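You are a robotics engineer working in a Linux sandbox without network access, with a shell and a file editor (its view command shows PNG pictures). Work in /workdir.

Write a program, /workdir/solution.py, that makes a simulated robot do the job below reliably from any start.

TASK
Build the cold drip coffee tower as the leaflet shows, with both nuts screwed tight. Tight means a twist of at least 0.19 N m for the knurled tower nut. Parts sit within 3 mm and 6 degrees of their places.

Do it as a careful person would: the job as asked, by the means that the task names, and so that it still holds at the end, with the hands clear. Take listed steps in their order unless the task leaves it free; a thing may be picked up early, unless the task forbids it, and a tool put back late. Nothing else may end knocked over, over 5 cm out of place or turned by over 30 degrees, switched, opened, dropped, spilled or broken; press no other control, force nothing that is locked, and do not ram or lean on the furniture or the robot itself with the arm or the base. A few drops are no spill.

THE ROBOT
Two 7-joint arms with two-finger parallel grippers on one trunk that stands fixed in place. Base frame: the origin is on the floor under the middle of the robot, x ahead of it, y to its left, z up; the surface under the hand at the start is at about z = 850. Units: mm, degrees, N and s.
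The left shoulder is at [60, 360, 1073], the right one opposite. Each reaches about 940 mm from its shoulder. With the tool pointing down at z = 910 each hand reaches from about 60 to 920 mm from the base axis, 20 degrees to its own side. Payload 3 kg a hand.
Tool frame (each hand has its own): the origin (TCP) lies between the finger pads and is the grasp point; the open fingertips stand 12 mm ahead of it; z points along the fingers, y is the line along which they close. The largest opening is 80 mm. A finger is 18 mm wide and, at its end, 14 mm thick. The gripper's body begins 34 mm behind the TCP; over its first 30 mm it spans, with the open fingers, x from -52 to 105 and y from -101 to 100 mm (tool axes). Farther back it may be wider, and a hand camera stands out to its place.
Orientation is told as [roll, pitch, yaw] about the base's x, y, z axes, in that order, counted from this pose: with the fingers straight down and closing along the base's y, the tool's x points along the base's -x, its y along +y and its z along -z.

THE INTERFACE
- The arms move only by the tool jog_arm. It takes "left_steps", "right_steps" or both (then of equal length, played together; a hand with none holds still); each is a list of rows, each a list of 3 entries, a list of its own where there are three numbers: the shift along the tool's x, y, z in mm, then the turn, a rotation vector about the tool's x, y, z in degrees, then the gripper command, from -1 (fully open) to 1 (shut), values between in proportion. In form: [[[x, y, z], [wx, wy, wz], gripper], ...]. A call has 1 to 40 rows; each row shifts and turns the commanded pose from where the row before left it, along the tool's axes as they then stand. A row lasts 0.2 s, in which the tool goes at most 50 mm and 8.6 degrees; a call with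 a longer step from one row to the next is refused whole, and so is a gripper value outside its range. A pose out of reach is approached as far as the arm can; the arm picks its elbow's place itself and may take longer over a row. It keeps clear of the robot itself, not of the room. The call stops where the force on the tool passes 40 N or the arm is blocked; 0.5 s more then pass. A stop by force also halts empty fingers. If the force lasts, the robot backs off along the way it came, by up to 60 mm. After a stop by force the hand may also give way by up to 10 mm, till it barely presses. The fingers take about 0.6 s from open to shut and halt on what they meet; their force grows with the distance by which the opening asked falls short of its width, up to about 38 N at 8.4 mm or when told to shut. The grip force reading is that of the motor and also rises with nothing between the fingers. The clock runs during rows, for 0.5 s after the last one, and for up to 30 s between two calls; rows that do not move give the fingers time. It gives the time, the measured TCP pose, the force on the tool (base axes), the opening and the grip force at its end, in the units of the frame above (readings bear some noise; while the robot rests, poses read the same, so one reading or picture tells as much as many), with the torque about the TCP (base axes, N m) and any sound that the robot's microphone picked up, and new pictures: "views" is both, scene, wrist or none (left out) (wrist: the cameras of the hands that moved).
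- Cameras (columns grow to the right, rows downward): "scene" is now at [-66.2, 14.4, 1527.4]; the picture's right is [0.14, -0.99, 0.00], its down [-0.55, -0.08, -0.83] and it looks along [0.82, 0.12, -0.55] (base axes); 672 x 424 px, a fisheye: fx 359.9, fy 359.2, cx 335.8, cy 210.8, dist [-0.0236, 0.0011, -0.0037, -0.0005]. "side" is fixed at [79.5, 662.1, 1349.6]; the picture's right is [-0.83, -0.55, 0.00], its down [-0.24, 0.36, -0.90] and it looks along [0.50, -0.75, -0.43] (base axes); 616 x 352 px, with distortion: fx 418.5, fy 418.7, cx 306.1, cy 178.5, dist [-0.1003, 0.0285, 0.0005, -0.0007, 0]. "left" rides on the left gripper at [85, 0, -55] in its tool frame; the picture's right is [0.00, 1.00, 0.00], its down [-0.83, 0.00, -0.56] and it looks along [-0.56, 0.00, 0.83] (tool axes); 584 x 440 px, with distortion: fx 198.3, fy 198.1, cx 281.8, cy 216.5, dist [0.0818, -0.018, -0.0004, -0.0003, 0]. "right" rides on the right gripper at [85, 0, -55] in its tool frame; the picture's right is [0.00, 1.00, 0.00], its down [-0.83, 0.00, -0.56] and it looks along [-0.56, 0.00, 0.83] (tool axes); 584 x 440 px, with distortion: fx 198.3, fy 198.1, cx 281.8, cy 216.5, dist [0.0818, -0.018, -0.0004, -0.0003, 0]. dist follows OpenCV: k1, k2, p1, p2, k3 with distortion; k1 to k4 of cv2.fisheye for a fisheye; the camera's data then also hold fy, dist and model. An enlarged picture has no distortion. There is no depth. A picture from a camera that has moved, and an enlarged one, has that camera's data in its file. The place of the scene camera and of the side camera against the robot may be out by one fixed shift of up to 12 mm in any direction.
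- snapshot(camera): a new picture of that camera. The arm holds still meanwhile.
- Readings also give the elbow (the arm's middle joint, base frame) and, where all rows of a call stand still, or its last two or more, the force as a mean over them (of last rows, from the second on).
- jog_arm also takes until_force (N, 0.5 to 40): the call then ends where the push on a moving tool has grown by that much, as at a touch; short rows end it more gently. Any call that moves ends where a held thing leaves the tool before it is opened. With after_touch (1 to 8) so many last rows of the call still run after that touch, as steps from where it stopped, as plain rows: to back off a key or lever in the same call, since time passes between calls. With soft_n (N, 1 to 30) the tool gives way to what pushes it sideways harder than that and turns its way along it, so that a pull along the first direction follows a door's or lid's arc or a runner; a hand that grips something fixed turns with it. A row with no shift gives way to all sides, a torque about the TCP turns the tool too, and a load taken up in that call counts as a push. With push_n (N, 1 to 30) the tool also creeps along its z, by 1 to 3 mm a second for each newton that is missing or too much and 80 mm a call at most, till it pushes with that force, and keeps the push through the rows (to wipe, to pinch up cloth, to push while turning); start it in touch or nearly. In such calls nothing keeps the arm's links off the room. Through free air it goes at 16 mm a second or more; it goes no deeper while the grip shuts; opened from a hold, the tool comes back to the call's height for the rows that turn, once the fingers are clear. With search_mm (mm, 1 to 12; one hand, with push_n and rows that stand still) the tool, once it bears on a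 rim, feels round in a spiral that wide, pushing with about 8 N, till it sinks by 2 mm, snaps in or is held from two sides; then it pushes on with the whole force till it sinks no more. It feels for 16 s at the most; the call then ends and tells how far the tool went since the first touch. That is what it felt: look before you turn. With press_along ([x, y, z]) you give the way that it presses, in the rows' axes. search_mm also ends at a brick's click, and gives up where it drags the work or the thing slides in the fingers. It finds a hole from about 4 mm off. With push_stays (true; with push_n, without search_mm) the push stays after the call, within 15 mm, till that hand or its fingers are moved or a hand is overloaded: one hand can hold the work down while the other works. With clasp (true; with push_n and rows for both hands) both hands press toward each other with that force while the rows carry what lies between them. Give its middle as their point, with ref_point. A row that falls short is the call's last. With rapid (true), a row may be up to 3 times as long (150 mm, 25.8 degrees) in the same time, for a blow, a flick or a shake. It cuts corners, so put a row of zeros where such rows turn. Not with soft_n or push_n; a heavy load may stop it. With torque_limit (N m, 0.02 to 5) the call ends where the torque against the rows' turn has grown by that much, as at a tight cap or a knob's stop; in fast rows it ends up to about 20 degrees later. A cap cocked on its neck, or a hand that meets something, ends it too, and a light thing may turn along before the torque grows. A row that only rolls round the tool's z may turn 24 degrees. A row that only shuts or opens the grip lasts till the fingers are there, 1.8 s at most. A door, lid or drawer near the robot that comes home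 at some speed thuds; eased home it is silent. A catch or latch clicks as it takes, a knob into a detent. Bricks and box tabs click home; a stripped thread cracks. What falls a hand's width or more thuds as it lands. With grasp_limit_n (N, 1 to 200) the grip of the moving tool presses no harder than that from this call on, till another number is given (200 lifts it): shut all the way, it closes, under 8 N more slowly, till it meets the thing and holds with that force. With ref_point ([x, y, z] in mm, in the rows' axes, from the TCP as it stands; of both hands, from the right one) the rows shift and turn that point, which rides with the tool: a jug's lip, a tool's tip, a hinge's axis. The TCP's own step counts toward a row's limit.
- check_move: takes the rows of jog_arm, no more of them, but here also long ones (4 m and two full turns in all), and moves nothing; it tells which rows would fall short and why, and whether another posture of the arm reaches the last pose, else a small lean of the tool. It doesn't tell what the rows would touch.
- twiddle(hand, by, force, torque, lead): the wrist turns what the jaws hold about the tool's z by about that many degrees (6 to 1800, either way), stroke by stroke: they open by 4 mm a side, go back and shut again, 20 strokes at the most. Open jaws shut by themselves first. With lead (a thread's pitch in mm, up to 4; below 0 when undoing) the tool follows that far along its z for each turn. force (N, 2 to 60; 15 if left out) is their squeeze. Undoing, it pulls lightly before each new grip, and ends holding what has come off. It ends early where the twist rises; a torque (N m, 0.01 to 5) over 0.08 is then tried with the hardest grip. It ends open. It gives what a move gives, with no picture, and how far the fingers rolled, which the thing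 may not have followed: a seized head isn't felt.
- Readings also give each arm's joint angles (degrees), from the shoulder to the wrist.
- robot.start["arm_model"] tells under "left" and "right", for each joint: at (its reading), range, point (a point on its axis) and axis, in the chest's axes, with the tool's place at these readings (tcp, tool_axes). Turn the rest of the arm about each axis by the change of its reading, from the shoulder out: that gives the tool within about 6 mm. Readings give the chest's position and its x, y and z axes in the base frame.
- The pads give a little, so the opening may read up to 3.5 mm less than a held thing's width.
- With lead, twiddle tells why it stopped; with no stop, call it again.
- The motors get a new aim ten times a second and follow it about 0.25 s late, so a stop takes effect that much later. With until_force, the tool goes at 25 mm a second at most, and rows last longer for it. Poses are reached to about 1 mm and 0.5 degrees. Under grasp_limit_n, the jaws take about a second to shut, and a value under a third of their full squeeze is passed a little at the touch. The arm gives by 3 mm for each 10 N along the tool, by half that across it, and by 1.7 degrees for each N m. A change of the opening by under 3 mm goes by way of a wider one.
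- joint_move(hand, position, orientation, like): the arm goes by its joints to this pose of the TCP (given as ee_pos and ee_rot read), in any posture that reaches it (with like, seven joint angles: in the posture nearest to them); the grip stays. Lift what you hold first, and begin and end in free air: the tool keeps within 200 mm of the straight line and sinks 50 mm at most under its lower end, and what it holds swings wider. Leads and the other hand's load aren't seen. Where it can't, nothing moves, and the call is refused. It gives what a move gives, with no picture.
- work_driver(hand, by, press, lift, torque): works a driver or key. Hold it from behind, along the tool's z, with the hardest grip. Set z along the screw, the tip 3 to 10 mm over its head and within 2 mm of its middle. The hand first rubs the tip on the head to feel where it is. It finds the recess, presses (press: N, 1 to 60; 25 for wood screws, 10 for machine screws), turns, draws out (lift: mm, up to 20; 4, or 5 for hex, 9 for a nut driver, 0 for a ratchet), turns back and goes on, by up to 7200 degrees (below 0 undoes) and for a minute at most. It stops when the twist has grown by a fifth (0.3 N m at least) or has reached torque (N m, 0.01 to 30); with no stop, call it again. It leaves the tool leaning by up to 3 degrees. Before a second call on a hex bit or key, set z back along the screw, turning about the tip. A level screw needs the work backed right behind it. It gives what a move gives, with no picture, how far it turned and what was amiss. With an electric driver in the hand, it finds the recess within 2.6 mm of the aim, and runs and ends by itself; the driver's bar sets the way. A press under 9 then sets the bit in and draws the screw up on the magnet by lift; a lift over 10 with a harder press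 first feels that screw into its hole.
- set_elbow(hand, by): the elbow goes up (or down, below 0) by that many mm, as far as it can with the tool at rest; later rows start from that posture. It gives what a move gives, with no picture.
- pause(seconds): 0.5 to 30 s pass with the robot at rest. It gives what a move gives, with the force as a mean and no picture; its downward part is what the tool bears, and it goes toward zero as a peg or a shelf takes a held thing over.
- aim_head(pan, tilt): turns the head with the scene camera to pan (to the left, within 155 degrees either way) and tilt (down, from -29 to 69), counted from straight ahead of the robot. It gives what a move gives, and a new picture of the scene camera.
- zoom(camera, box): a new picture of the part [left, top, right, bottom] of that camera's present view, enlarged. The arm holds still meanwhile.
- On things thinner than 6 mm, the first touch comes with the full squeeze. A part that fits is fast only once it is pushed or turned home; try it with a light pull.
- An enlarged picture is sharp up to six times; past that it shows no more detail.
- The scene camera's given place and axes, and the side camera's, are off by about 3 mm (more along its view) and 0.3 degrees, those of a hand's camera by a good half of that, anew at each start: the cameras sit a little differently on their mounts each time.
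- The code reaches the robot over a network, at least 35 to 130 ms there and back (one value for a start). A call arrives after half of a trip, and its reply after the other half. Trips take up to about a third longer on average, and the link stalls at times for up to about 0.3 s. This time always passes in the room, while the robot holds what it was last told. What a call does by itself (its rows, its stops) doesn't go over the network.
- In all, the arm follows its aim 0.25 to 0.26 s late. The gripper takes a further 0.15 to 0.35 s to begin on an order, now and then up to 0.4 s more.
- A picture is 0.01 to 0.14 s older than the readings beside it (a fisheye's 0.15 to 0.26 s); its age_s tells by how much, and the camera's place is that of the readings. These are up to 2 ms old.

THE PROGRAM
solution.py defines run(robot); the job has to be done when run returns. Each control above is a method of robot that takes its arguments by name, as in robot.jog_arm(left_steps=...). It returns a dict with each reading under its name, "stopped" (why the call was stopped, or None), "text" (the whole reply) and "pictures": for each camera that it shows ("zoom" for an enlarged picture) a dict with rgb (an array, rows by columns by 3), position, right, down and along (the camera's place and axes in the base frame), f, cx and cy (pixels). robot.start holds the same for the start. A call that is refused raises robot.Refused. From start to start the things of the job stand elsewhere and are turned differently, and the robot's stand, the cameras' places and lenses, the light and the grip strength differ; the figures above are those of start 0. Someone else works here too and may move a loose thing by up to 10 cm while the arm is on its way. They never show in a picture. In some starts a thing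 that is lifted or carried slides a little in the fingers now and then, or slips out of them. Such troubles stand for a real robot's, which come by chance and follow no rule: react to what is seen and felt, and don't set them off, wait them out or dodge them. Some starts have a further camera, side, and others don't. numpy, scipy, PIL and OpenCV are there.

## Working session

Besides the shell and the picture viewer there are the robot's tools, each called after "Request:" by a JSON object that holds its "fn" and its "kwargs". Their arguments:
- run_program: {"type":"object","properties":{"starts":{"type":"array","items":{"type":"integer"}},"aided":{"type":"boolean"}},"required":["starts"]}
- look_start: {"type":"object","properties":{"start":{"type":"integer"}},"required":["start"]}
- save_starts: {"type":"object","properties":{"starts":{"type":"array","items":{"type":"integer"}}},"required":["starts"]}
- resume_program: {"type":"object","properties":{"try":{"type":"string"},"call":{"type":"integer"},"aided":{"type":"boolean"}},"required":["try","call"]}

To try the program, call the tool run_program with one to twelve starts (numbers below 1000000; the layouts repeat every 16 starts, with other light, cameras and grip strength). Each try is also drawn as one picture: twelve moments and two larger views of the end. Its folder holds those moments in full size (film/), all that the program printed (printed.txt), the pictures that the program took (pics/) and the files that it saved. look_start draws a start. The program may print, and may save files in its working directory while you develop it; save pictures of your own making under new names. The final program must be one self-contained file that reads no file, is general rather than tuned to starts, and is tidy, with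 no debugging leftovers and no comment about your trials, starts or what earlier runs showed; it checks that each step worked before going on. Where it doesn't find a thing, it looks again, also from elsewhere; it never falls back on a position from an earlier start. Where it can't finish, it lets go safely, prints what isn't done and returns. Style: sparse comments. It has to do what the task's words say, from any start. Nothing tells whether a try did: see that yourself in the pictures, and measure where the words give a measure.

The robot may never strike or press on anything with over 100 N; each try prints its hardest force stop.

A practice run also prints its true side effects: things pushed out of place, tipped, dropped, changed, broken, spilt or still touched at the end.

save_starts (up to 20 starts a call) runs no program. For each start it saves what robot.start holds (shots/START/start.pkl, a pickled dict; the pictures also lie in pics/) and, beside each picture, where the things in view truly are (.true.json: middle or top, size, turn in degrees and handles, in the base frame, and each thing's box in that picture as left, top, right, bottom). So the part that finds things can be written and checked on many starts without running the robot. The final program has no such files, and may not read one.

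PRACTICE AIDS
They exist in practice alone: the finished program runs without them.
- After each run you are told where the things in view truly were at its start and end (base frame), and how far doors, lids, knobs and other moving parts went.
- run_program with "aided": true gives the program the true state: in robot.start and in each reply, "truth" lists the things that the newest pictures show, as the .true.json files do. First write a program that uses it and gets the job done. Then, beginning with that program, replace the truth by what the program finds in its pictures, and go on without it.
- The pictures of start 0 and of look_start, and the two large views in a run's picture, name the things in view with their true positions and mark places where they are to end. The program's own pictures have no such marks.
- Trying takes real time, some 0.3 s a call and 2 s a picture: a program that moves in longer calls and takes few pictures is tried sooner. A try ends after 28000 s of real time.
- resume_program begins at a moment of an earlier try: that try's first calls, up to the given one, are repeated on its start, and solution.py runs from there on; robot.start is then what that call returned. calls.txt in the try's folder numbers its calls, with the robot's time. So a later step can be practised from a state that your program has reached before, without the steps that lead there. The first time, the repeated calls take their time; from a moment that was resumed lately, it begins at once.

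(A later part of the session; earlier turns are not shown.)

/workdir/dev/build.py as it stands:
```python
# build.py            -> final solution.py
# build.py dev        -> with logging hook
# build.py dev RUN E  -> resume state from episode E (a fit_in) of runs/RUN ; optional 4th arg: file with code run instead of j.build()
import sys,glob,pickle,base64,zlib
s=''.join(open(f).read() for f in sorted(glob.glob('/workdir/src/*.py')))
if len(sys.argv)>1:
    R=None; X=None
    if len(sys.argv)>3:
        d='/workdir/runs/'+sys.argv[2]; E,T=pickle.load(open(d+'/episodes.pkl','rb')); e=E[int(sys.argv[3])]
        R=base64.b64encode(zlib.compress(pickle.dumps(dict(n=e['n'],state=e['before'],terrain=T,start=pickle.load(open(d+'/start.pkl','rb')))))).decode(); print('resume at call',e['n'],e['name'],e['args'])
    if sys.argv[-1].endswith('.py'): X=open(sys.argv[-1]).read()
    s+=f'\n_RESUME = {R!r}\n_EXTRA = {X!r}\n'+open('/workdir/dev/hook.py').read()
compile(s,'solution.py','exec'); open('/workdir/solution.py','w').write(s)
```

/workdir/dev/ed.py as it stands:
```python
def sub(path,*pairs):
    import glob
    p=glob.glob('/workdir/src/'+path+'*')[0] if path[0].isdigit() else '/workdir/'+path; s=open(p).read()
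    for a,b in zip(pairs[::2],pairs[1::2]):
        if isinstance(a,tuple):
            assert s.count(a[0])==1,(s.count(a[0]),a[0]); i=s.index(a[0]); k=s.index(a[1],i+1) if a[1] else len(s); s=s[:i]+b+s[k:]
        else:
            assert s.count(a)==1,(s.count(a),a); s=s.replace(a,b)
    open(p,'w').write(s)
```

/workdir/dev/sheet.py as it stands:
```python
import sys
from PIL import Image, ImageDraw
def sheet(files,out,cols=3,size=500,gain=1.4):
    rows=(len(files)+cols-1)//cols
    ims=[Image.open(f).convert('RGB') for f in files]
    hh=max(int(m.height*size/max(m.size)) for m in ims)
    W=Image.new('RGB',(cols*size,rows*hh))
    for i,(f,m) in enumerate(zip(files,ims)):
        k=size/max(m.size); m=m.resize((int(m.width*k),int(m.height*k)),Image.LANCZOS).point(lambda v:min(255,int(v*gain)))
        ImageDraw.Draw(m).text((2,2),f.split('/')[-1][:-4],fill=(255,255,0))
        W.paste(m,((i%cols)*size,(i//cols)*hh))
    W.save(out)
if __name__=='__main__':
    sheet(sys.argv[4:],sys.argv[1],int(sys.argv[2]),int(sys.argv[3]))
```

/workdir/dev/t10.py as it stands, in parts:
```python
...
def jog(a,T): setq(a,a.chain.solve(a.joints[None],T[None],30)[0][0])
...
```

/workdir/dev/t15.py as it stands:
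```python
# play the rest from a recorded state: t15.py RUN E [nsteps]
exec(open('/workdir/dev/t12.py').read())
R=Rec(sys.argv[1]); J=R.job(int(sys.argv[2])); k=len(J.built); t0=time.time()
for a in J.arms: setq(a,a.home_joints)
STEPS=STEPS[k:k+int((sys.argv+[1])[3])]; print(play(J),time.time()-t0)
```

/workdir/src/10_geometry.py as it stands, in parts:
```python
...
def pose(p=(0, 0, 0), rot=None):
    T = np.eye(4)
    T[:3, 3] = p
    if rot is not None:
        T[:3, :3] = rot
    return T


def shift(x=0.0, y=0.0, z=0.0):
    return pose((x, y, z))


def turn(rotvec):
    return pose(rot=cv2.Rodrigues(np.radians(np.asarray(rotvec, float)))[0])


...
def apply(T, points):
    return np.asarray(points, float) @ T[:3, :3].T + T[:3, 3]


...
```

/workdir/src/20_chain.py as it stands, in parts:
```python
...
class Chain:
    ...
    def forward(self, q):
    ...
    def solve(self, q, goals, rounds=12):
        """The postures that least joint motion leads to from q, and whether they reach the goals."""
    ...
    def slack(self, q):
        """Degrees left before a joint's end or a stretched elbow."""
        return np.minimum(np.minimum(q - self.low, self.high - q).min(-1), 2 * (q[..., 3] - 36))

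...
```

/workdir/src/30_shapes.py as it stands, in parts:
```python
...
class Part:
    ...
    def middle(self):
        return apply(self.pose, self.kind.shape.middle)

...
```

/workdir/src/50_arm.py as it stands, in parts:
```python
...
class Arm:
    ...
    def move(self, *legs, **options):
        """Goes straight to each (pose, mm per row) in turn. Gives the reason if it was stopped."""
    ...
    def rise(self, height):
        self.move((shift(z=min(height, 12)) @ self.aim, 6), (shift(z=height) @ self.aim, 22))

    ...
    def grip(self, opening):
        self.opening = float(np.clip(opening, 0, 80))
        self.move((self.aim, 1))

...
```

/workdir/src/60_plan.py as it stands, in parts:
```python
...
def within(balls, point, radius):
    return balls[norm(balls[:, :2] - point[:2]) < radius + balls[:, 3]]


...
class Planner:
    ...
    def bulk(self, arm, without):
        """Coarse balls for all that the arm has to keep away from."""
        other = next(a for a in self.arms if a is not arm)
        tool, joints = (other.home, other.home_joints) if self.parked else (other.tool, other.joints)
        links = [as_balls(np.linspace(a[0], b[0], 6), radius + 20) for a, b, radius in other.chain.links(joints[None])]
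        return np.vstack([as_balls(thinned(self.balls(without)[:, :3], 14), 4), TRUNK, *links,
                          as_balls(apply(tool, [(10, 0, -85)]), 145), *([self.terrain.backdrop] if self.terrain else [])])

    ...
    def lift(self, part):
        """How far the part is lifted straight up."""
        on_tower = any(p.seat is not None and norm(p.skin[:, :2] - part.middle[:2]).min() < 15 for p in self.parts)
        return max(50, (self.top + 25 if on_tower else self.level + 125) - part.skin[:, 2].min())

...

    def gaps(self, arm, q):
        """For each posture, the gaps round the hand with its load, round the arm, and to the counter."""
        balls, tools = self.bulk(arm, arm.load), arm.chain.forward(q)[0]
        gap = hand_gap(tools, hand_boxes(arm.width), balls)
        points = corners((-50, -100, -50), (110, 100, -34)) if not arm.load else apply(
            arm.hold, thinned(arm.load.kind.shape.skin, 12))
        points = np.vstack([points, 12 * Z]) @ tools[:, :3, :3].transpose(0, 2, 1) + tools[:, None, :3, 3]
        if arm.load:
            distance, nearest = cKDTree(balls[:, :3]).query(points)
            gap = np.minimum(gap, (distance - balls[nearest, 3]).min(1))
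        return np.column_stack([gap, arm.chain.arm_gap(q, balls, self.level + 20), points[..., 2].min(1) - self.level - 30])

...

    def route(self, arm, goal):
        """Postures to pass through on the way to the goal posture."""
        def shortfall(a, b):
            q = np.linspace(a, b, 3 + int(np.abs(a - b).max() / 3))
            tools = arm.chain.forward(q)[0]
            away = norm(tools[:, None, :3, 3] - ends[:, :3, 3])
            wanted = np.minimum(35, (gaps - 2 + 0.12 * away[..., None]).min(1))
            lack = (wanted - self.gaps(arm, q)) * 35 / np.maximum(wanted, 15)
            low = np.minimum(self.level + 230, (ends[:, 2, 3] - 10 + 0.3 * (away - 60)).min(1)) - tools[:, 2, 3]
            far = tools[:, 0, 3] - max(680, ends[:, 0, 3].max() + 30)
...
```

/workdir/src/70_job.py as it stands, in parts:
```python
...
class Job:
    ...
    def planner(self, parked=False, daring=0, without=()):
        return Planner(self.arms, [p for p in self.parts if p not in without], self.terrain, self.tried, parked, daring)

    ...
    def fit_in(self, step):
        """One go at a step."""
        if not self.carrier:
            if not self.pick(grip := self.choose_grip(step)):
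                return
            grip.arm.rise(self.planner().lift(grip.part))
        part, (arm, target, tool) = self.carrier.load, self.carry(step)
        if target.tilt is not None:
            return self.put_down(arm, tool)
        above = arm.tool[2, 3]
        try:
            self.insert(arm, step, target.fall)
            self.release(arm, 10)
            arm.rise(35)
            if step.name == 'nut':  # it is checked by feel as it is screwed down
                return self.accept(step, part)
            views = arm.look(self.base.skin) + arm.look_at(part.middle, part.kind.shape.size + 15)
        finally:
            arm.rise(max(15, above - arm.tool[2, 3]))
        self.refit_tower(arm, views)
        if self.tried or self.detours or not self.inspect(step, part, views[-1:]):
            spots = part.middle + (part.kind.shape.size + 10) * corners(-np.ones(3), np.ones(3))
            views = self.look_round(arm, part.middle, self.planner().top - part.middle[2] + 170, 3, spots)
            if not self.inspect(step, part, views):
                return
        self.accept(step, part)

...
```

```bash
cd /workdir; P=runs/046_start1607/pics; python3 dev/sheet.py pics/s.png 3 420 $P/531_zoom.png $P/534_zoom.png $P/541_zoom.png $P/543_zoom.png $P/545_zoom.png runs/046_start1607/film/06_456s.png; grep -h "slipped" runs/0{27,28,32,35,39,40,41,42,43,44,46}_*/printed.txt | sort | uniq -c; cat dev/t10.py; ls /tmp/w*.pkl /tmp/v*.pkl
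```

```text
      1 the bung slipped out of the fingers; trying again
      1 the carafe slipped out of the fingers; trying again
      2 the column slipped out of the fingers; trying again
      1 the dark shelf slipped out of the fingers; trying again
      1 the filter slipped out of the fingers; trying again
      1 the funnel slipped out of the fingers; trying again
      2 the grounds glass slipped out of the fingers; trying again
      4 the lid slipped out of the fingers; trying again
      5 the nut slipped out of the fingers; trying again
      4 the pale shelf slipped out of the fingers; trying again
      2 the tank slipped out of the fingers; trying again
      3 the valve slipped out of the fingers; trying again
exec(open('/workdir/dev/off.py').read())
cv2.setNumThreads(1)
class Fake:
    class Refused(Exception): pass
def setq(arm,q):
    T=arm.chain.forward(q[None])[0][0]; arm.readings.update({arm.side+'_joint angles':q,arm.side+'_ee_pos':T[:3,3],arm.side+'_ee_rot':Rotation.from_matrix((T@DOWN)[:3,:3]).as_euler('xyz',True)})
N=[0]
def swing(a,T,q): setq(a,q); N[0]+=1
Arm.swing=swing
def jog(a,T): setq(a,a.chain.solve(a.joints[None],T[None],30)[0][0])
for s in map(int,sys.argv[1].split(',')):
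    r=Fake(); r.start=pickle.load(open(f'shots/{s}/start.pkl','rb')); J=Job(r); t0=time.time()
    P,B,G=pickle.load(open(f'/tmp/w{s}.pkl','rb')); J.terrain=Terrain.__new__(Terrain); vars(J.terrain).update(G)
    B=shift(z=-1)@B; J.base=Part(KINDS['base'],B,np.eye(4)); J.parts=[J.base]+[Part(KINDS[n],T) for n,T in P]
    for a in J.arms: setq(a,a.home_joints)
    o=[]
    for st in STEPS:
      for k in range(3):
        J.detours=k
        try:
            if not any(p.kind.name==st.name for p in J.loose): J.parts.append(Part(KINDS[st.name],shift(600,400,850)))
            g=J.choose_grip(st); a=g.arm; p=g.part; J.take_over(a); pl=J.planner(); N[0]=0
            T=p.pose@g.grasp; pl.travel(a,T@shift(z=-80),g.joints); jog(a,T); jog(a,shift(z=pl.lift(p))@T)
            a.load,a.hold=p,inv(g.grasp); a.readings[a.side+'_width']=g.width; pl=J.planner()
            tg,tool,q=pl.best_release(a,g.width,J.seats(st)+J.rests(p))
            pl.travel(a,shift(z=pl.entry(tg))@tool,q); p.pose=tool@a.hold; a.load=None
            o.append(f"{st.name[:3]}:{a.side[0]}{180-lean(T):.0f}/{180-lean(tool):.0f}"+(f'f{tg.fall}' if tg.fall else '')+(f'REST{tg.tilt}' if tg.tilt is not None else '')+(f'#{N[0]}' if N[0]>5 else ''))
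            if tg.tilt is None and st.name=='nut': p.pose=shift(z=6)@tg.pose; g=J.planner(True).turning_grip(p); o.append(f'({g.arm.side[0]}{180-lean(g.grasp):.0f})')
            if tg.tilt is not None and len(sys.argv)>2: print(p.pose[:3,3],heading(p.pose[:3,0]))
            if tg.tilt is None: p.seat=inv(B)@p.pose; break
        except Trouble as e:
            o.append(f'{st.name[:3]}:FAIL({str(e)[-18:]})'); p=next(p for p in J.loose if p.kind.name==st.name); p.pose=J.seats(st)[0].pose; p.seat=inv(B)@p.pose
            for a in J.arms: a.load=None; setq(a,a.home_joints)
            break
      else: p.pose=J.seats(st)[0].pose; p.seat=inv(B)@p.pose
    print(s,f'{time.time()-t0:.0f}s',*o,flush=True)
/tmp/v0.pkl
/tmp/v1.pkl
/tmp/v10.pkl
/tmp/v12.pkl
/tmp/v13.pkl
/tmp/v2.pkl
/tmp/v3.pkl
/tmp/v4.pkl
/tmp/v5.pkl
/tmp/v6.pkl
/tmp/v7.pkl
/tmp/v8.pkl
/tmp/v9.pkl
/tmp/w0.pkl
/tmp/w1.pkl
/tmp/w10.pkl
/tmp/w12.pkl
/tmp/w13.pkl
/tmp/w2.pkl
/tmp/w3.pkl
/tmp/w4.pkl
/tmp/w5.pkl
/tmp/w6.pkl
/tmp/w7.pkl
/tmp/w8.pkl
/tmp/w9.pkl
```

View /workdir/pics/s.png

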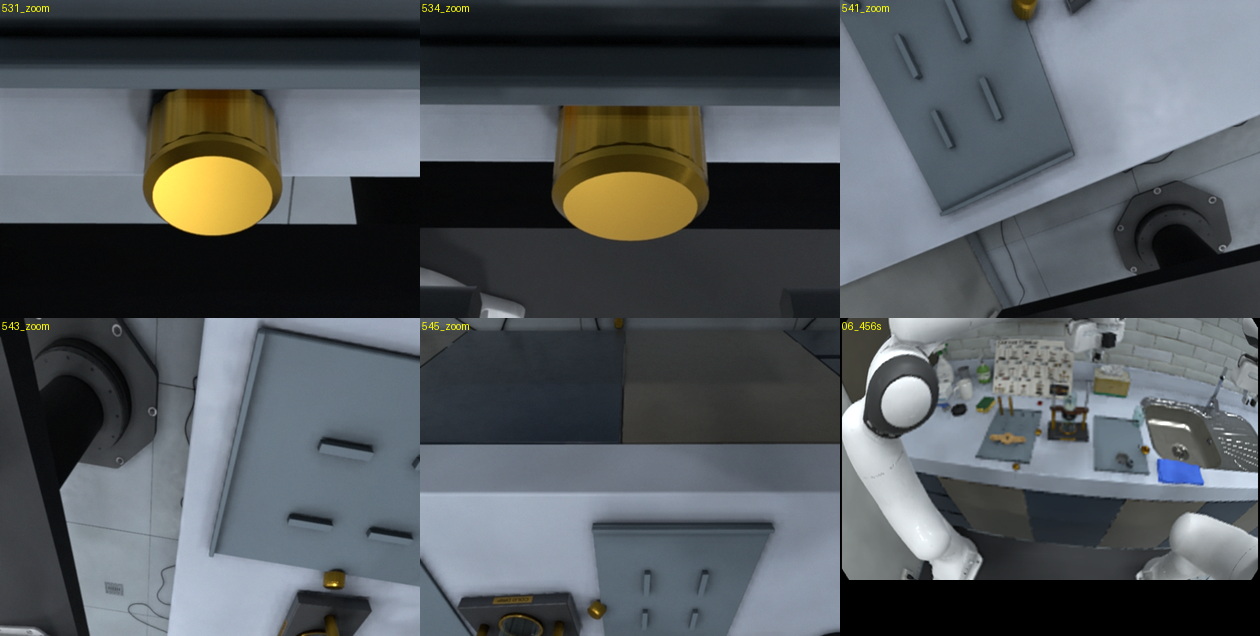

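```bash
cd /workdir && grep -n "def solve" -A22 src/20_chain.py; grep -n "^TRAY\|TRAY,\|PEG_TOP" src/30_shapes.py | head -3; python3 - <<'E'
exec(open('/workdir/dev/ed.py').read())
sub('60', '''    def gaps(self, arm, q):
        """For each posture, the gaps round the hand with its load, round the arm, and to the counter."""
        balls, tools = self.bulk(arm, arm.load), arm.chain.forward(q)[0]
''', '''    def gaps(self, arm, q, *more):
        """For each posture, the gaps round the hand with its load, round the arm, and to the counter."""
        balls, tools = np.vstack([self.bulk(arm, arm.load), *more]), arm.chain.forward(q)[0]
''')
sub('60', '''        """How far the part is lifted straight up."""''', '''        """How high the part is lifted before it travels."""''')
sub('60', '''    def route(self, arm, goal):
''', '''    def way_up(self, arm):
        """Tool poses by which the held part is lifted: straight up, and from the counter's edge also inward."""
        part, terrain, top = arm.load, self.terrain, self.lift(arm.load) * Z
        inward = terrain.front + 150 - part.middle[0]
        if inward > 60 and part.middle[2] > self.level:
            low = within(np.vstack([terrain.relief, terrain.clutter]), part.middle, 330)
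            for knee, share, bearing in itertools.product((0.18, 0.3, 0.5), (1, 0.6), (0, 35, -35)):
                end = top + apply(turn(bearing * Z), share * inward * X)
                tools = np.array([pose(spot) @ arm.aim for spot in np.linspace(knee * top, end, 16)])
                q, reached = arm.chain.solve(np.tile(arm.joints, (16, 1)), tools)
                free = self.gaps(arm, q, low)[:, :2].min(1) > np.linspace(12, 35, 16)
                if (reached & free & (arm.chain.slack(q) > 8)).all():
                    return tools[[0, -1]]
        return [pose(top) @ arm.aim]

    def route(self, arm, goal):
''')
sub('70', '''            grip.arm.rise(self.planner().lift(grip.part))
''', '''            grip.arm.move((shift(z=12) @ grip.arm.aim, 6), *((T, 22) for T in self.planner().way_up(grip.arm)))
''')
s=open('/workdir/dev/t10.py').read()
s=s.replace("jog(a,T); jog(a,shift(z=pl.lift(p))@T)\n","jog(a,T)\n")
s=s.replace("a.readings[a.side+'_width']=g.width; pl=J.planner()\n","""a.readings[a.side+'_width']=g.width; pl=J.planner(); a.aim=a.tool; t1=time.time(); W=pl.way_up(a); q0=a.joints; fr=p.middle[0]-J.terrain.front
            for w in W: jog(a,w)
            if fr<90: o.append(f"[{fr:.0f}: {[np.rint(w[:3,3]-T[:3,3]).astype(int).tolist() for w in W]} dq{np.abs(a.joints-q0).max():.0f} {time.time()-t1:.1f}s]")
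""")
open('/workdir/dev/t15.py','w').write(s)
E
cat dev/both.sh; diff -r src keep/src_043 | head -50; time (timeout 200 bash dev/both.sh dev/t15.py)
```

```text
68:    def solve(self, q, goals, rounds=12):
69-        """The postures that least joint motion leads to from q, and whether they reach the goals."""
70-        q, miss = np.array(q, float), np.zeros(len(q))
71-        todo = np.arange(len(q))
72-        for _ in range(rounds):
73-            T, points, axes = self.forward(q[todo])
74-            spin = np.radians(rotvec(goals[todo, :3, :3] @ T[:, :3, :3].transpose(0, 2, 1)))
75-            error = np.hstack([(goals[todo, :3, 3] - T[:, :3, 3]) / 400, spin])
76-            J = np.concatenate([np.cross(axes, T[:, None, :3, 3] - points) / 400, axes], 2)
77-            step = (J @ np.linalg.solve(J.transpose(0, 2, 1) @ J + 1e-3 * np.eye(6), error[..., None]))[..., 0]
78-            q[todo] += np.degrees(step / np.maximum(1, np.abs(step).max(1, keepdims=True) / 0.5))
79-            miss[todo] = norm(error)
80-            todo = todo[miss[todo] > 1e-3]
81-            if not len(todo):
82-                break
83-        return q, miss < 3e-3
84-
85-    def slack(self, q):
86-        """Degrees left before a joint's end or a stretched elbow."""
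87-        return np.minimum(np.minimum(q - self.low, self.high - q).min(-1), 2 * (q[..., 3] - 36))
88-
89-    def postures(self, goals, swings=(0, 45, 85, -40)):
90-        """Postures with the elbow at several heights: the index of the goal that each reaches, and its joints."""
133:TRAY, PEG_TOP = 8, 30
export OMP_NUM_THREADS=1 OPENBLAS_NUM_THREADS=1; f=$1; shift
python3 $f 0,1,2,3,4,5,6 "$@" > /tmp/a 2>&1 & python3 $f 7,8,9,10,12,13 "$@" > /tmp/b 2>&1; wait; cat /tmp/a /tmp/b
diff -r src/60_plan.py keep/src_043/60_plan.py
87c87
<         """How high the part is lifted before it travels."""
---
>         """How far the part is lifted straight up."""
288c288
<     def gaps(self, arm, q, *more):
---
>     def gaps(self, arm, q):
290c290
<         balls, tools = np.vstack([self.bulk(arm, arm.load), *more]), arm.chain.forward(q)[0]
---
>         balls, tools = self.bulk(arm, arm.load), arm.chain.forward(q)[0]
302,316d301
< 
<     def way_up(self, arm):
<         """Tool poses by which the held part is lifted: straight up, and from the counter's edge also inward."""
<         part, terrain, top = arm.load, self.terrain, self.lift(arm.load) * Z
<         inward = terrain.front + 150 - part.middle[0]
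<         if inward > 60 and part.middle[2] > self.level:
<             low = within(np.vstack([terrain.relief, terrain.clutter]), part.middle, 330)
<             for knee, share, bearing in itertools.product((0.18, 0.3, 0.5), (1, 0.6), (0, 35, -35)):
<                 end = top + apply(turn(bearing * Z), share * inward * X)
<                 tools = np.array([pose(spot) @ arm.aim for spot in np.linspace(knee * top, end, 16)])
<                 q, reached = arm.chain.solve(np.tile(arm.joints, (16, 1)), tools)
<                 free = self.gaps(arm, q, low)[:, :2].min(1) > np.linspace(12, 35, 16)
<                 if (reached & free & (arm.chain.slack(q) > 8)).all():
<                     return tools[[0, -1]]
<         return [pose(top) @ arm.aim]
diff -r src/70_job.py keep/src_043/70_job.py
506c506
<             grip.arm.move((shift(z=12) @ grip.arm.aim, 6), *((T, 22) for T in self.planner().way_up(grip.arm)))
---
>             grip.arm.rise(self.planner().lift(grip.part))
real	3m20.007s
user	0m0.004s
sys	0m0.004s
```

```bash
cd /workdir; cat /tmp/a /tmp/b; pgrep -af t15
```

```text
0 29s car:r45/45 fun:r45/45#6 col:r60/60 col:r60/60 dar:l1/0 gro:r0/0 fil:r0/0f21 spr:r15/15 col:l0/0 col:l0/0 pal:l1/0 nut:l0/0 (l0) nut:l0/0 (l0) [59: [[0, 0, 21], [74, -52, 119]] dq21 0.1s] val:r2/0 [39: [[0, 0, 21], [111, 0, 117]] dq24 0.0s] bun:l0/0 tan:r15/15 lid:r13/0
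1 30s car:r0/0 [43: [[0, 0, 23], [88, -61, 126]] dq28 0.0s] fun:l0/0 col:l60/60 col:l60/60 dar:l1/0 gro:r0/0 fil:r15/15f25 [43: [[0, 0, 23], [53, -37, 125]] dq18 0.1s] spr:r0/0 col:l15/15 col:l0/0 pal:l1/0 nut:l0/0 (l0) [-13: [[0, 0, 38], [133, 93, 126]] dq47 0.1s] nut:r0/0 (r0) [18: [[0, 0, 21], [132, 0, 118]] dq29 0.0s] val:l3/0 bun:l0/0 tan:r0/0 lid:r16/0
2 45s car:r65/75 fun:r0/0 col:l60/60 col:l60/60 dar:l1/0REST0 dar:r0/0 gro:r15/15 fil:r0/0f21 [71: [[0, 0, 23], [64, -45, 125]] dq18 0.1s] spr:r8/15 col:l15/15 col:l30/30 pal:l15/15 [22: [[0, 0, 126]] dq16 0.2s] nut:l0/0 (l0) [88: [[0, 0, 126]] dq16 0.2s] nut:r15/15#6 (r20) [-4: [[0, 0, 23], [75, -53, 126]] dq19 0.1s] val:r21/15 bun:l11/15 tan:l30/30 lid:r30/30
3 34s car:l45/45 fun:r45/45 col:r60/60 col:l60/60 dar:l1/0 gro:r0/0 fil:r0/0f21 spr:r8/15 col:l0/0 col:l15/15 pal:l0/0 [-14: [[0, 0, 127]] dq16 0.2s] nut:l0/0 (l0) nut:l15/15 (r0) [-4: [[0, 0, 23], [92, 0, 127]] dq26 0.1s] val:r27/0 [45: [[0, 0, 22], [105, 0, 125]] dq24 0.0s] bun:l0/0 tan:r15/15 lid:r0/0
4 28s car:l0/0 [-22: [[0, 0, 126]] dq20 0.2s] fun:r0/0 col:l60/60 col:l60/60 dar:l0/0 [71: [[0, 0, 21], [65, -46, 118]] dq33 0.1s] gro:l0/0 [24: [[0, 0, 21], [75, 0, 117]] dq25 0.1s] fil:l0/0f21 spr:r15/15 col:l0/0 col:l0/0 pal:l1/0 [4: [[0, 0, 126]] dq16 0.2s] nut:r0/0 (r0) nut:l15/15 (l0) [13: [[0, 0, 119]] dq16 0.2s] val:l2/0 [82: [[0, 0, 23], [68, 0, 126]] dq23 0.0s] bun:l0/0 tan:r0/0 lid:r0/0
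7 32s car:r45/45 fun:r0/0 col:l60/60 col:r60/60#7 dar:l1/0 [73: [[0, 0, 126]] dq17 0.3s] gro:l0/0 [-7: [[0, 0, 126]] dq18 0.2s] fil:l0/0f21 [57: [[0, 0, 59], [93, 0, 119]] dq27 0.2s] spr:l0/0 col:l0/0 col:l15/15 pal:l1/0 [-24: [[0, 0, 23], [105, 0, 126]] dq24 0.0s] nut:l15/15 (l0) nut:l18/45#7 (r0) val:r1/0 bun:l15/15 tan:r0/0 lid:r45/45
8 39s car:r45/45 fun:r0/0 col:l60/60 col:l75/75#7 dar:l1/0 gro:r45/45 fil:l15/15f25 spr:r0/0 col:l15/15 col:l15/15 pal:l1/0 [45: [[0, 0, 126]] dq17 0.2s] nut:l0/0 (l0) nut:l9/15 (l0) [-14: [[0, 0, 38], [134, -94, 126]] dq39 0.1s] val:l42/24REST66 val:r37/30 [26: [[0, 0, 22], [124, 0, 125]] dq28 0.0s] bun:l0/0 tan:r0/0 [32: [[0, 0, 126]] dq16 0.3s] lid:r0/0
9 39s car:r45/45 [82: [[0, 0, 21], [55, -39, 117]] dq18 0.1s] fun:r0/0 col:l60/60 col:r60/60#7 dar:l1/0 gro:r49/45 [34: [[0, 0, 126]] dq16 0.2s] fil:r0/0f21 [82: [[0, 0, 21], [68, 0, 117]] dq20 0.0s] spr:r0/0 col:l0/0 col:l15/15 pal:l1/0 [27: [[0, 0, 126]] dq17 0.2s] nut:l0/0 (l0) [65: [[0, 0, 23], [85, 0, 126]] dq20 0.0s] nut:l20/15 (l0) val:r24/15 bun:l30/30 tan:r30/30 lid:r0/0
10 36s car:l45/45#7 fun:r45/45 col:l60/60 col:l75/75#7 dar:l1/0 gro:r45/45 [43: [[0, 0, 21], [107, 0, 117]] dq27 0.0s] fil:r0/0f21 [36: [[0, 0, 125]] dq15 0.2s] spr:r0/0 col:l15/15 col:l15/15 pal:l1/0 nut:l0/0 (l0) nut:l15/15 (l0) [48: [[0, 0, 126]] dq12 0.2s] val:l39/15 [-21: [[0, 0, 38], [171, 0, 125]] dq36 0.1s] bun:l0/0 tan:r15/15 lid:r15/15
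12 29s car:r0/0 fun:r0/0 col:r60/60 col:r60/60 dar:l1/0 gro:r15/15 fil:r0/0f21 spr:r0/0 col:l0/0 col:l0/0 pal:l0/0 [-16: [[0, 0, 23], [136, 95, 126]] dq29 0.0s] nut:l15/15 (l0) nut:l15/15 (l0) [34: [[0, 0, 59], [116, 0, 118]] dq28 0.2s] val:r14/60 bun:r15/15 tan:r0/0 lid:r0/0
```

```bash
cd /workdir && python3 - <<'E'
exec(open('/workdir/dev/ed.py').read())
sub('60', "for knee, share, bearing in itertools.product((0.18, 0.3, 0.5), (1, 0.6), (0, 35, -35)):", "for share, knee, bearing in itertools.product((1, 0.6, 0.35), (0.18, 0.3, 0.5), (0, 25, -25, 50, -50)):",
 "np.linspace(12, 35, 16)", "np.linspace(12, 28, 16)")
E
export OMP_NUM_THREADS=1 OPENBLAS_NUM_THREADS=1; (timeout 85 python3 dev/t15.py 3,4 > /tmp/a 2>&1 & timeout 85 python3 dev/t15.py 7,10 > /tmp/b 2>&1; wait); cat /tmp/a /tmp/b
```

```text
3 34s car:l45/45 fun:r45/45 col:r60/60 col:l60/60 dar:l1/0 gro:r0/0 fil:r0/0f21 spr:r8/15 col:l0/0 col:l15/15 pal:l0/0 [-14: [[0, 0, 127]] dq16 0.5s] nut:l0/0 (l0) nut:l15/15 (r0) [-4: [[0, 0, 23], [99, -118, 127]] dq27 0.1s] val:r27/0 [45: [[0, 0, 22], [105, 0, 125]] dq24 0.0s] bun:l0/0 tan:r15/15 lid:r0/0
4 27s car:l0/0 [-22: [[0, 0, 63], [111, -132, 126]] dq20 0.2s] fun:r0/0 col:l60/60 col:l60/60 dar:l0/0 [71: [[0, 0, 21], [79, 0, 118]] dq22 0.0s] gro:l0/0 [24: [[0, 0, 21], [114, 53, 117]] dq15 0.0s] fil:l0/0f21 spr:r15/15 col:l0/0 col:l0/0 pal:l1/0 [4: [[0, 0, 23], [33, 39, 126]] dq19 0.3s] nut:r0/0 (r0) nut:l15/15 (l0) [13: [[0, 0, 21], [88, -105, 119]] dq40 0.1s] val:l2/0 [82: [[0, 0, 23], [68, 0, 126]] dq23 0.0s] bun:l0/0 tan:r0/0 lid:r0/0
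7 31s car:r45/45 fun:r0/0 col:l60/60 col:r60/60#7 dar:l1/0 [73: [[0, 0, 23], [24, 11, 126]] dq18 0.5s] gro:l0/0 [-7: [[0, 0, 23], [60, -72, 126]] dq26 0.2s] fil:l0/0f21 [57: [[0, 0, 59], [93, 0, 119]] dq27 0.2s] spr:l0/0 col:l0/0 col:l15/15 pal:l1/0 [-24: [[0, 0, 23], [112, 134, 126]] dq24 0.0s] nut:l15/15 (l0) nut:l18/45#8 (r0) val:r1/0 bun:l15/15 tan:r0/0 lid:r45/45
10 34s car:l45/45#7 fun:r45/45 col:l60/60 col:l75/75#7 dar:l1/0 gro:r45/45 [43: [[0, 0, 21], [107, 0, 117]] dq27 0.0s] fil:r0/0f21 [36: [[0, 0, 125]] dq15 0.6s] spr:r0/0 col:l15/15 col:l15/15 pal:l1/0 nut:l0/0 (l0) nut:l15/15 (l0) [48: [[0, 0, 23], [66, -78, 126]] dq31 0.1s] val:l39/15 [-21: [[0, 0, 38], [171, 0, 125]] dq36 0.1s] bun:l0/0 tan:r15/15 lid:r15/15
```

```bash
cd /workdir && python3 dev/build.py && cp solution.py keep/solution_047.py && cp -r src keep/src_047 && diff solution.py keep/solution_043.py | grep -c '^[<>]' && python3 -c "import ast;ast.parse(open('solution.py').read())"
```

```text
23
```

Request:
{"fn": "run_program", "kwargs": {"starts": [1697,1700,1703,1704,1706]}}

```text
start 1697: the program ran to its end; ended at 1326 s after 785 calls; force stops 0; side effects: none; picture: runs/047_start1697/film.png
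truly, at the start (base frame, mm): tower base middle [627.0, 26.0, 979.0], turned 4.0 degrees; glass carafe middle [747.0, -223.0, 886.0], turned -150.0 degrees; carafe funnel middle [418.0, -57.0, 858.0], turned 19.0 degrees; brass column middle [645.0, 290.0, 908.0], turned -90.0 degrees; brass column middle [645.0, 240.0, 908.0], turned -90.0 degrees; brass column middle [645.0, 190.0, 908.0], turned -90.0 degrees; brass column middle [645.0, 140.0, 908.0], turned -90.0 degrees; dark shelf middle [565.0, 215.0, 873.0], turned -90.0 degrees; pale shelf middle [475.0, 215.0, 873.0], turned -90.0 degrees; grounds glass middle [473.0, -324.0, 894.0], turned -167.0 degrees; filter disc middle [740.0, -99.0, 874.0], turned -155.0 degrees; drip spreader middle [418.0, 38.0, 858.0], turned 6.0 degrees; drip valve middle [398.0, -189.0, 882.0], turned 39.0 degrees; tank bung middle [568.0, 359.0, 856.0], turned 97.0 degrees; water tank middle [639.0, -85.0, 896.0], turned 61.0 degrees; tank lid middle [648.0, -361.0, 870.0], turned -145.0 degrees
truly, at the end (base frame, mm): tower base middle [628.0, 25.0, 979.0], turned 3.0 degrees; glass carafe middle [627.0, 25.0, 910.0], turned 40.0 degrees; carafe funnel middle [627.0, 26.0, 947.0], turned 67.0 degrees; brass column middle [690.0, 29.0, 924.0], turned -102.0 degrees; brass column middle [566.0, 22.0, 924.0], turned -117.0 degrees; brass column middle [690.0, 29.0, 1034.0], turned -85.0 degrees; brass column middle [566.0, 22.0, 1034.0], turned -102.0 degrees; dark shelf middle [628.0, 25.0, 979.0], turned -177.0 degrees; pale shelf middle [628.0, 26.0, 1089.0], turned -177.0 degrees; grounds glass middle [627.0, 24.0, 1010.0], turned -148.0 degrees; filter disc middle [627.0, 23.0, 1012.0], turned -151.0 degrees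; drip spreader middle [628.0, 24.0, 1047.0], turned 5.0 degrees; drip valve middle [629.0, 18.0, 1094.0], turned 4.0 degrees; tank bung middle [628.0, 25.0, 1110.0], turned 70.0 degrees; water tank middle [628.0, 25.0, 1150.0], turned 65.0 degrees; tank lid middle [628.0, 25.0, 1202.0], turned -97.0 degrees
the carafe slipped out of the fingers; trying again
the carafe slipped out of the fingers; trying again

start 1700: the program ran to its end; ended at 1167 s after 723 calls; force stops 0; side effects: none; picture: runs/047_start1700/film.png
truly, at the start (base frame, mm): tower base middle [513.0, 20.0, 979.0], turned 99.0 degrees; glass carafe middle [678.0, 102.0, 886.0], turned 89.0 degrees; carafe funnel middle [355.0, -8.0, 858.0], turned -153.0 degrees; brass column middle [645.0, 340.0, 908.0], turned -90.0 degrees; brass column middle [645.0, 290.0, 908.0], turned -90.0 degrees; brass column middle [645.0, 240.0, 908.0], turned -90.0 degrees; brass column middle [645.0, 190.0, 908.0], turned -90.0 degrees; dark shelf middle [565.0, 265.0, 873.0], turned -90.0 degrees; pale shelf middle [475.0, 265.0, 873.0], turned -90.0 degrees; grounds glass middle [448.0, -186.0, 894.0], turned -155.0 degrees; filter disc middle [402.0, -284.0, 882.0], turned 119.0 degrees; drip spreader middle [699.0, -21.0, 858.0], turned -159.0 degrees; drip valve middle [398.0, -99.0, 882.0], turned 90.0 degrees; tank bung middle [458.0, 477.0, 856.0], turned 147.0 degrees; water tank middle [768.0, -210.0, 896.0], turned 63.0 degrees; tank lid middle [640.0, -330.0, 864.0], turned 12.0 degrees
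truly, at the end (base frame, mm): tower base middle [513.0, 20.0, 979.0], turned 98.0 degrees; glass carafe middle [513.0, 19.0, 910.0], turned 53.0 degrees; carafe funnel middle [513.0, 19.0, 947.0], turned -157.0 degrees; brass column middle [504.0, 81.0, 924.0], turned 174.0 degrees; brass column middle [522.0, -41.0, 924.0], turned -171.0 degrees; brass column middle [504.0, 81.0, 1034.0], turned -113.0 degrees; brass column middle [522.0, -42.0, 1034.0], turned -117.0 degrees; dark shelf middle [513.0, 20.0, 979.0], turned -81.0 degrees; pale shelf middle [513.0, 20.0, 1089.0], turned -81.0 degrees; grounds glass middle [513.0, 20.0, 1010.0], turned -116.0 degrees; filter disc middle [512.0, 20.0, 1012.0], turned 173.0 degrees; drip spreader middle [513.0, 19.0, 1047.0], turned -76.0 degrees; drip valve middle [520.0, 20.0, 1094.0], turned 99.0 degrees; tank bung middle [513.0, 19.0, 1110.0], turned 95.0 degrees; water tank middle [513.0, 19.0, 1150.0], turned 86.0 degrees; tank lid middle [513.0, 19.0, 1202.0], turned 50.0 degrees

start 1703: the program ran to its end; ended at 1206 s after 713 calls; force stops 0; side effects: none; picture: runs/047_start1703/film.png
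truly, at the start (base frame, mm): tower base middle [612.0, 26.0, 979.0], turned -86.0 degrees; glass carafe middle [868.0, -90.0, 886.0], turned 142.0 degrees; carafe funnel middle [616.0, -154.0, 866.0], turned 61.0 degrees; brass column middle [695.0, 340.0, 908.0], turned -90.0 degrees; brass column middle [695.0, 290.0, 908.0], turned -90.0 degrees; brass column middle [695.0, 240.0, 908.0], turned -90.0 degrees; brass column middle [695.0, 190.0, 908.0], turned -90.0 degrees; dark shelf middle [615.0, 265.0, 873.0], turned -90.0 degrees; pale shelf middle [525.0, 265.0, 873.0], turned -90.0 degrees; grounds glass middle [499.0, 41.0, 886.0], turned 139.0 degrees; filter disc middle [419.0, -13.0, 874.0], turned -147.0 degrees; drip spreader middle [483.0, -195.0, 866.0], turned -135.0 degrees; drip valve middle [527.0, -285.0, 882.0], turned 150.0 degrees; tank bung middle [806.0, 178.0, 856.0], turned -140.0 degrees; water tank middle [705.0, -288.0, 904.0], turned -36.0 degrees; tank lid middle [764.0, -8.0, 863.0], turned -140.0 degrees
truly, at the end (base frame, mm): tower base middle [612.0, 26.0, 979.0], turned -87.0 degrees; glass carafe middle [612.0, 26.0, 910.0], turned 130.0 degrees; carafe funnel middle [612.0, 25.0, 947.0], turned 34.0 degrees; brass column middle [608.0, 87.0, 1034.0], turned -117.0 degrees; brass column middle [616.0, -36.0, 1034.0], turned -117.0 degrees; brass column middle [615.0, -36.0, 924.0], turned -27.0 degrees; brass column middle [608.0, 88.0, 924.0], turned -99.0 degrees; dark shelf middle [612.0, 26.0, 979.0], turned -87.0 degrees; pale shelf middle [612.0, 27.0, 1089.0], turned -87.0 degrees; grounds glass middle [612.0, 26.0, 1010.0], turned 142.0 degrees; filter disc middle [613.0, 25.0, 1012.0], turned -129.0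 degrees; drip spreader middle [612.0, 25.0, 1047.0], turned -132.0 degrees; drip valve middle [605.0, 26.0, 1094.0], turned -87.0 degrees; tank bung middle [612.0, 26.0, 1110.0], turned -136.0 degrees; water tank middle [612.0, 26.0, 1150.0], turned -2.0 degrees; tank lid middle [612.0, 26.0, 1202.0], turned -151.0 degrees

start 1704: the program ran to its end; ended at 1426 s after 1004 calls; force stops 0; side effects: drip nut0 is still touched; picture: runs/047_start1704/film.png
truly, at the start (base frame, mm): tower base middle [617.0, 31.0, 979.0], turned -92.0 degrees; glass carafe middle [855.0, -240.0, 886.0], turned -149.0 degrees; carafe funnel middle [716.0, -120.0, 866.0], turned -79.0 degrees; brass column middle [745.0, 340.0, 908.0], turned -90.0 degrees; brass column middle [745.0, 290.0, 908.0], turned -90.0 degrees; brass column middle [745.0, 240.0, 908.0], turned -90.0 degrees; brass column middle [745.0, 190.0, 908.0], turned -90.0 degrees; dark shelf middle [665.0, 265.0, 873.0], turned -90.0 degrees; pale shelf middle [575.0, 265.0, 873.0], turned -90.0 degrees; grounds glass middle [884.0, -151.0, 886.0], turned 117.0 degrees; filter disc middle [765.0, 28.0, 874.0], turned 88.0 degrees; drip spreader middle [596.0, -294.0, 866.0], turned 82.0 degrees; drip valve middle [459.0, -168.0, 868.0], turned -20.0 degrees; tank bung middle [500.0, 453.0, 856.0], turned -144.0 degrees; water tank middle [731.0, -297.0, 904.0], turned 26.0 degrees; tank lid middle [506.0, -19.0, 863.0], turned -67.0 degrees
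truly, at the end (base frame, mm): tower base middle [615.0, 30.0, 979.0], turned -94.0 degrees; glass carafe middle [615.0, 30.0, 910.0], turned -153.0 degrees; carafe funnel middle [615.0, 31.0, 947.0], turned -8.0 degrees; brass column middle [620.0, 92.0, 924.0], turned -154.0 degrees; brass column middle [611.0, -32.0, 1034.0], turned -134.0 degrees; brass column middle [611.0, -32.0, 924.0], turned 40.0 degrees; brass column middle [620.0, 92.0, 1034.0], turned -79.0 degrees; dark shelf middle [616.0, 30.0, 979.0], turned -94.0 degrees; pale shelf middle [616.0, 30.0, 1089.0], turned -94.0 degrees; grounds glass middle [615.0, 29.0, 1010.0], turned 97.0 degrees; filter disc middle [616.0, 29.0, 1012.0], turned 68.0 degrees; drip spreader middle [616.0, 29.0, 1047.0], turned 123.0 degrees; drip valve middle [459.0, -168.0, 868.0], turned -20.0 degrees; tank bung middle [500.0, 453.0, 856.0], turned -144.0 degrees; water tank middle [731.0, -297.0, 904.0], turned 26.0 degrees; tank lid middle [506.0, -19.0, 863.0], turned -67.0 degrees
the column slipped out of the fingers; trying again
the column slipped out of the fingers; trying again
something is in the way of the nut; trying again
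something is in the way of the nut; trying again
the right arm cannot go there: it found no way there; nothing moved; trying again
the right arm cannot go there: it found no way there; nothing moved; trying again
the right arm cannot go there: it found no way there; nothing moved; trying again
the right arm cannot go there: it found no way there; nothing moved; trying again
the right arm cannot go there: it found no way there; nothing moved; trying again
the right arm cannot go there: it found no way there; nothing moved; trying again
the right arm cannot go there: it found no way there; nothing moved; trying again
the right arm cannot go there: it found no way there; nothing moved; trying again
the right arm cannot go there: it found no way there; nothing moved; trying again
the right arm cannot go there: it found no way there; nothing moved; trying again
the right arm cannot go there: it found no way there; nothing moved; trying again
the right arm cannot go there: it found no way there; nothing moved; trying again
the right arm cannot go there: it found no way there; nothing moved; trying again
the right arm cannot go there: it found no way there; nothing moved; trying again
the right arm cannot go there: it found no way there; nothing moved; trying again
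the right arm cannot go there: it found no way there; nothing moved; trying again
the right arm cannot go there: it found no way there; nothing moved; trying again
the right arm cannot go there: it found no way there; nothing moved; trying again
the right arm cannot go there: it found no way there; nothing moved; trying again
the right arm cannot go there: it found no way there; nothing moved; trying again
the right arm cannot go there: it found no way there; nothing moved; trying again
the right arm cannot go there: it found no way there; nothing moved; trying again
Stopped: the nut could not be built in. Not built in: nut, valve, bung, tank, lid

start 1706: the program ran to its end; ended at 1441 s after 815 calls; force stops 0; side effects: none; picture: runs/047_start1706/film.png
truly, at the start (base frame, mm): tower base middle [643.0, 27.0, 979.0], turned -98.0 degrees; glass carafe middle [789.0, 63.0, 886.0], turned -114.0 degrees; carafe funnel middle [797.0, -27.0, 858.0], turned -95.0 degrees; brass column middle [745.0, 340.0, 908.0], turned -90.0 degrees; brass column middle [745.0, 290.0, 908.0], turned -90.0 degrees; brass column middle [745.0, 240.0, 908.0], turned -90.0 degrees; brass column middle [745.0, 190.0, 908.0], turned -90.0 degrees; dark shelf middle [665.0, 265.0, 873.0], turned -90.0 degrees; pale shelf middle [575.0, 265.0, 873.0], turned -90.0 degrees; grounds glass middle [910.0, -122.0, 886.0], turned -176.0 degrees; filter disc middle [517.0, -286.0, 882.0], turned 150.0 degrees; drip spreader middle [510.0, 57.0, 858.0], turned -127.0 degrees; drip valve middle [516.0, -27.0, 865.0], turned -123.0 degrees; tank bung middle [453.0, 279.0, 856.0], turned 175.0 degrees; water tank middle [710.0, -288.0, 904.0], turned -73.0 degrees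; tank lid middle [651.0, -158.0, 871.0], turned -151.0 degrees
truly, at the end (base frame, mm): tower base middle [643.0, 27.0, 979.0], turned -98.0 degrees; glass carafe middle [643.0, 28.0, 910.0], turned -32.0 degrees; carafe funnel middle [644.0, 28.0, 947.0], turned -148.0 degrees; brass column middle [653.0, 88.0, 924.0], turned -143.0 degrees; brass column middle [634.0, -34.0, 1034.0], turned -129.0 degrees; brass column middle [634.0, -33.0, 924.0], turned 22.0 degrees; brass column middle [653.0, 89.0, 1034.0], turned -99.0 degrees; dark shelf middle [643.0, 27.0, 979.0], turned -99.0 degrees; pale shelf middle [644.0, 28.0, 1089.0], turned -99.0 degrees; grounds glass middle [643.0, 27.0, 1010.0], turned 146.0 degrees; filter disc middle [643.0, 28.0, 1012.0], turned 172.0 degrees; drip spreader middle [643.0, 27.0, 1047.0], turned -128.0 degrees; drip valve middle [636.0, 29.0, 1094.0], turned -97.0 degrees; tank bung middle [643.0, 28.0, 1110.0], turned -177.0 degrees; water tank middle [644.0, 27.0, 1150.0], turned -52.0 degrees; tank lid middle [644.0, 27.0, 1202.0], turned 69.0 degrees
the nut slipped out of the fingers; trying again
```

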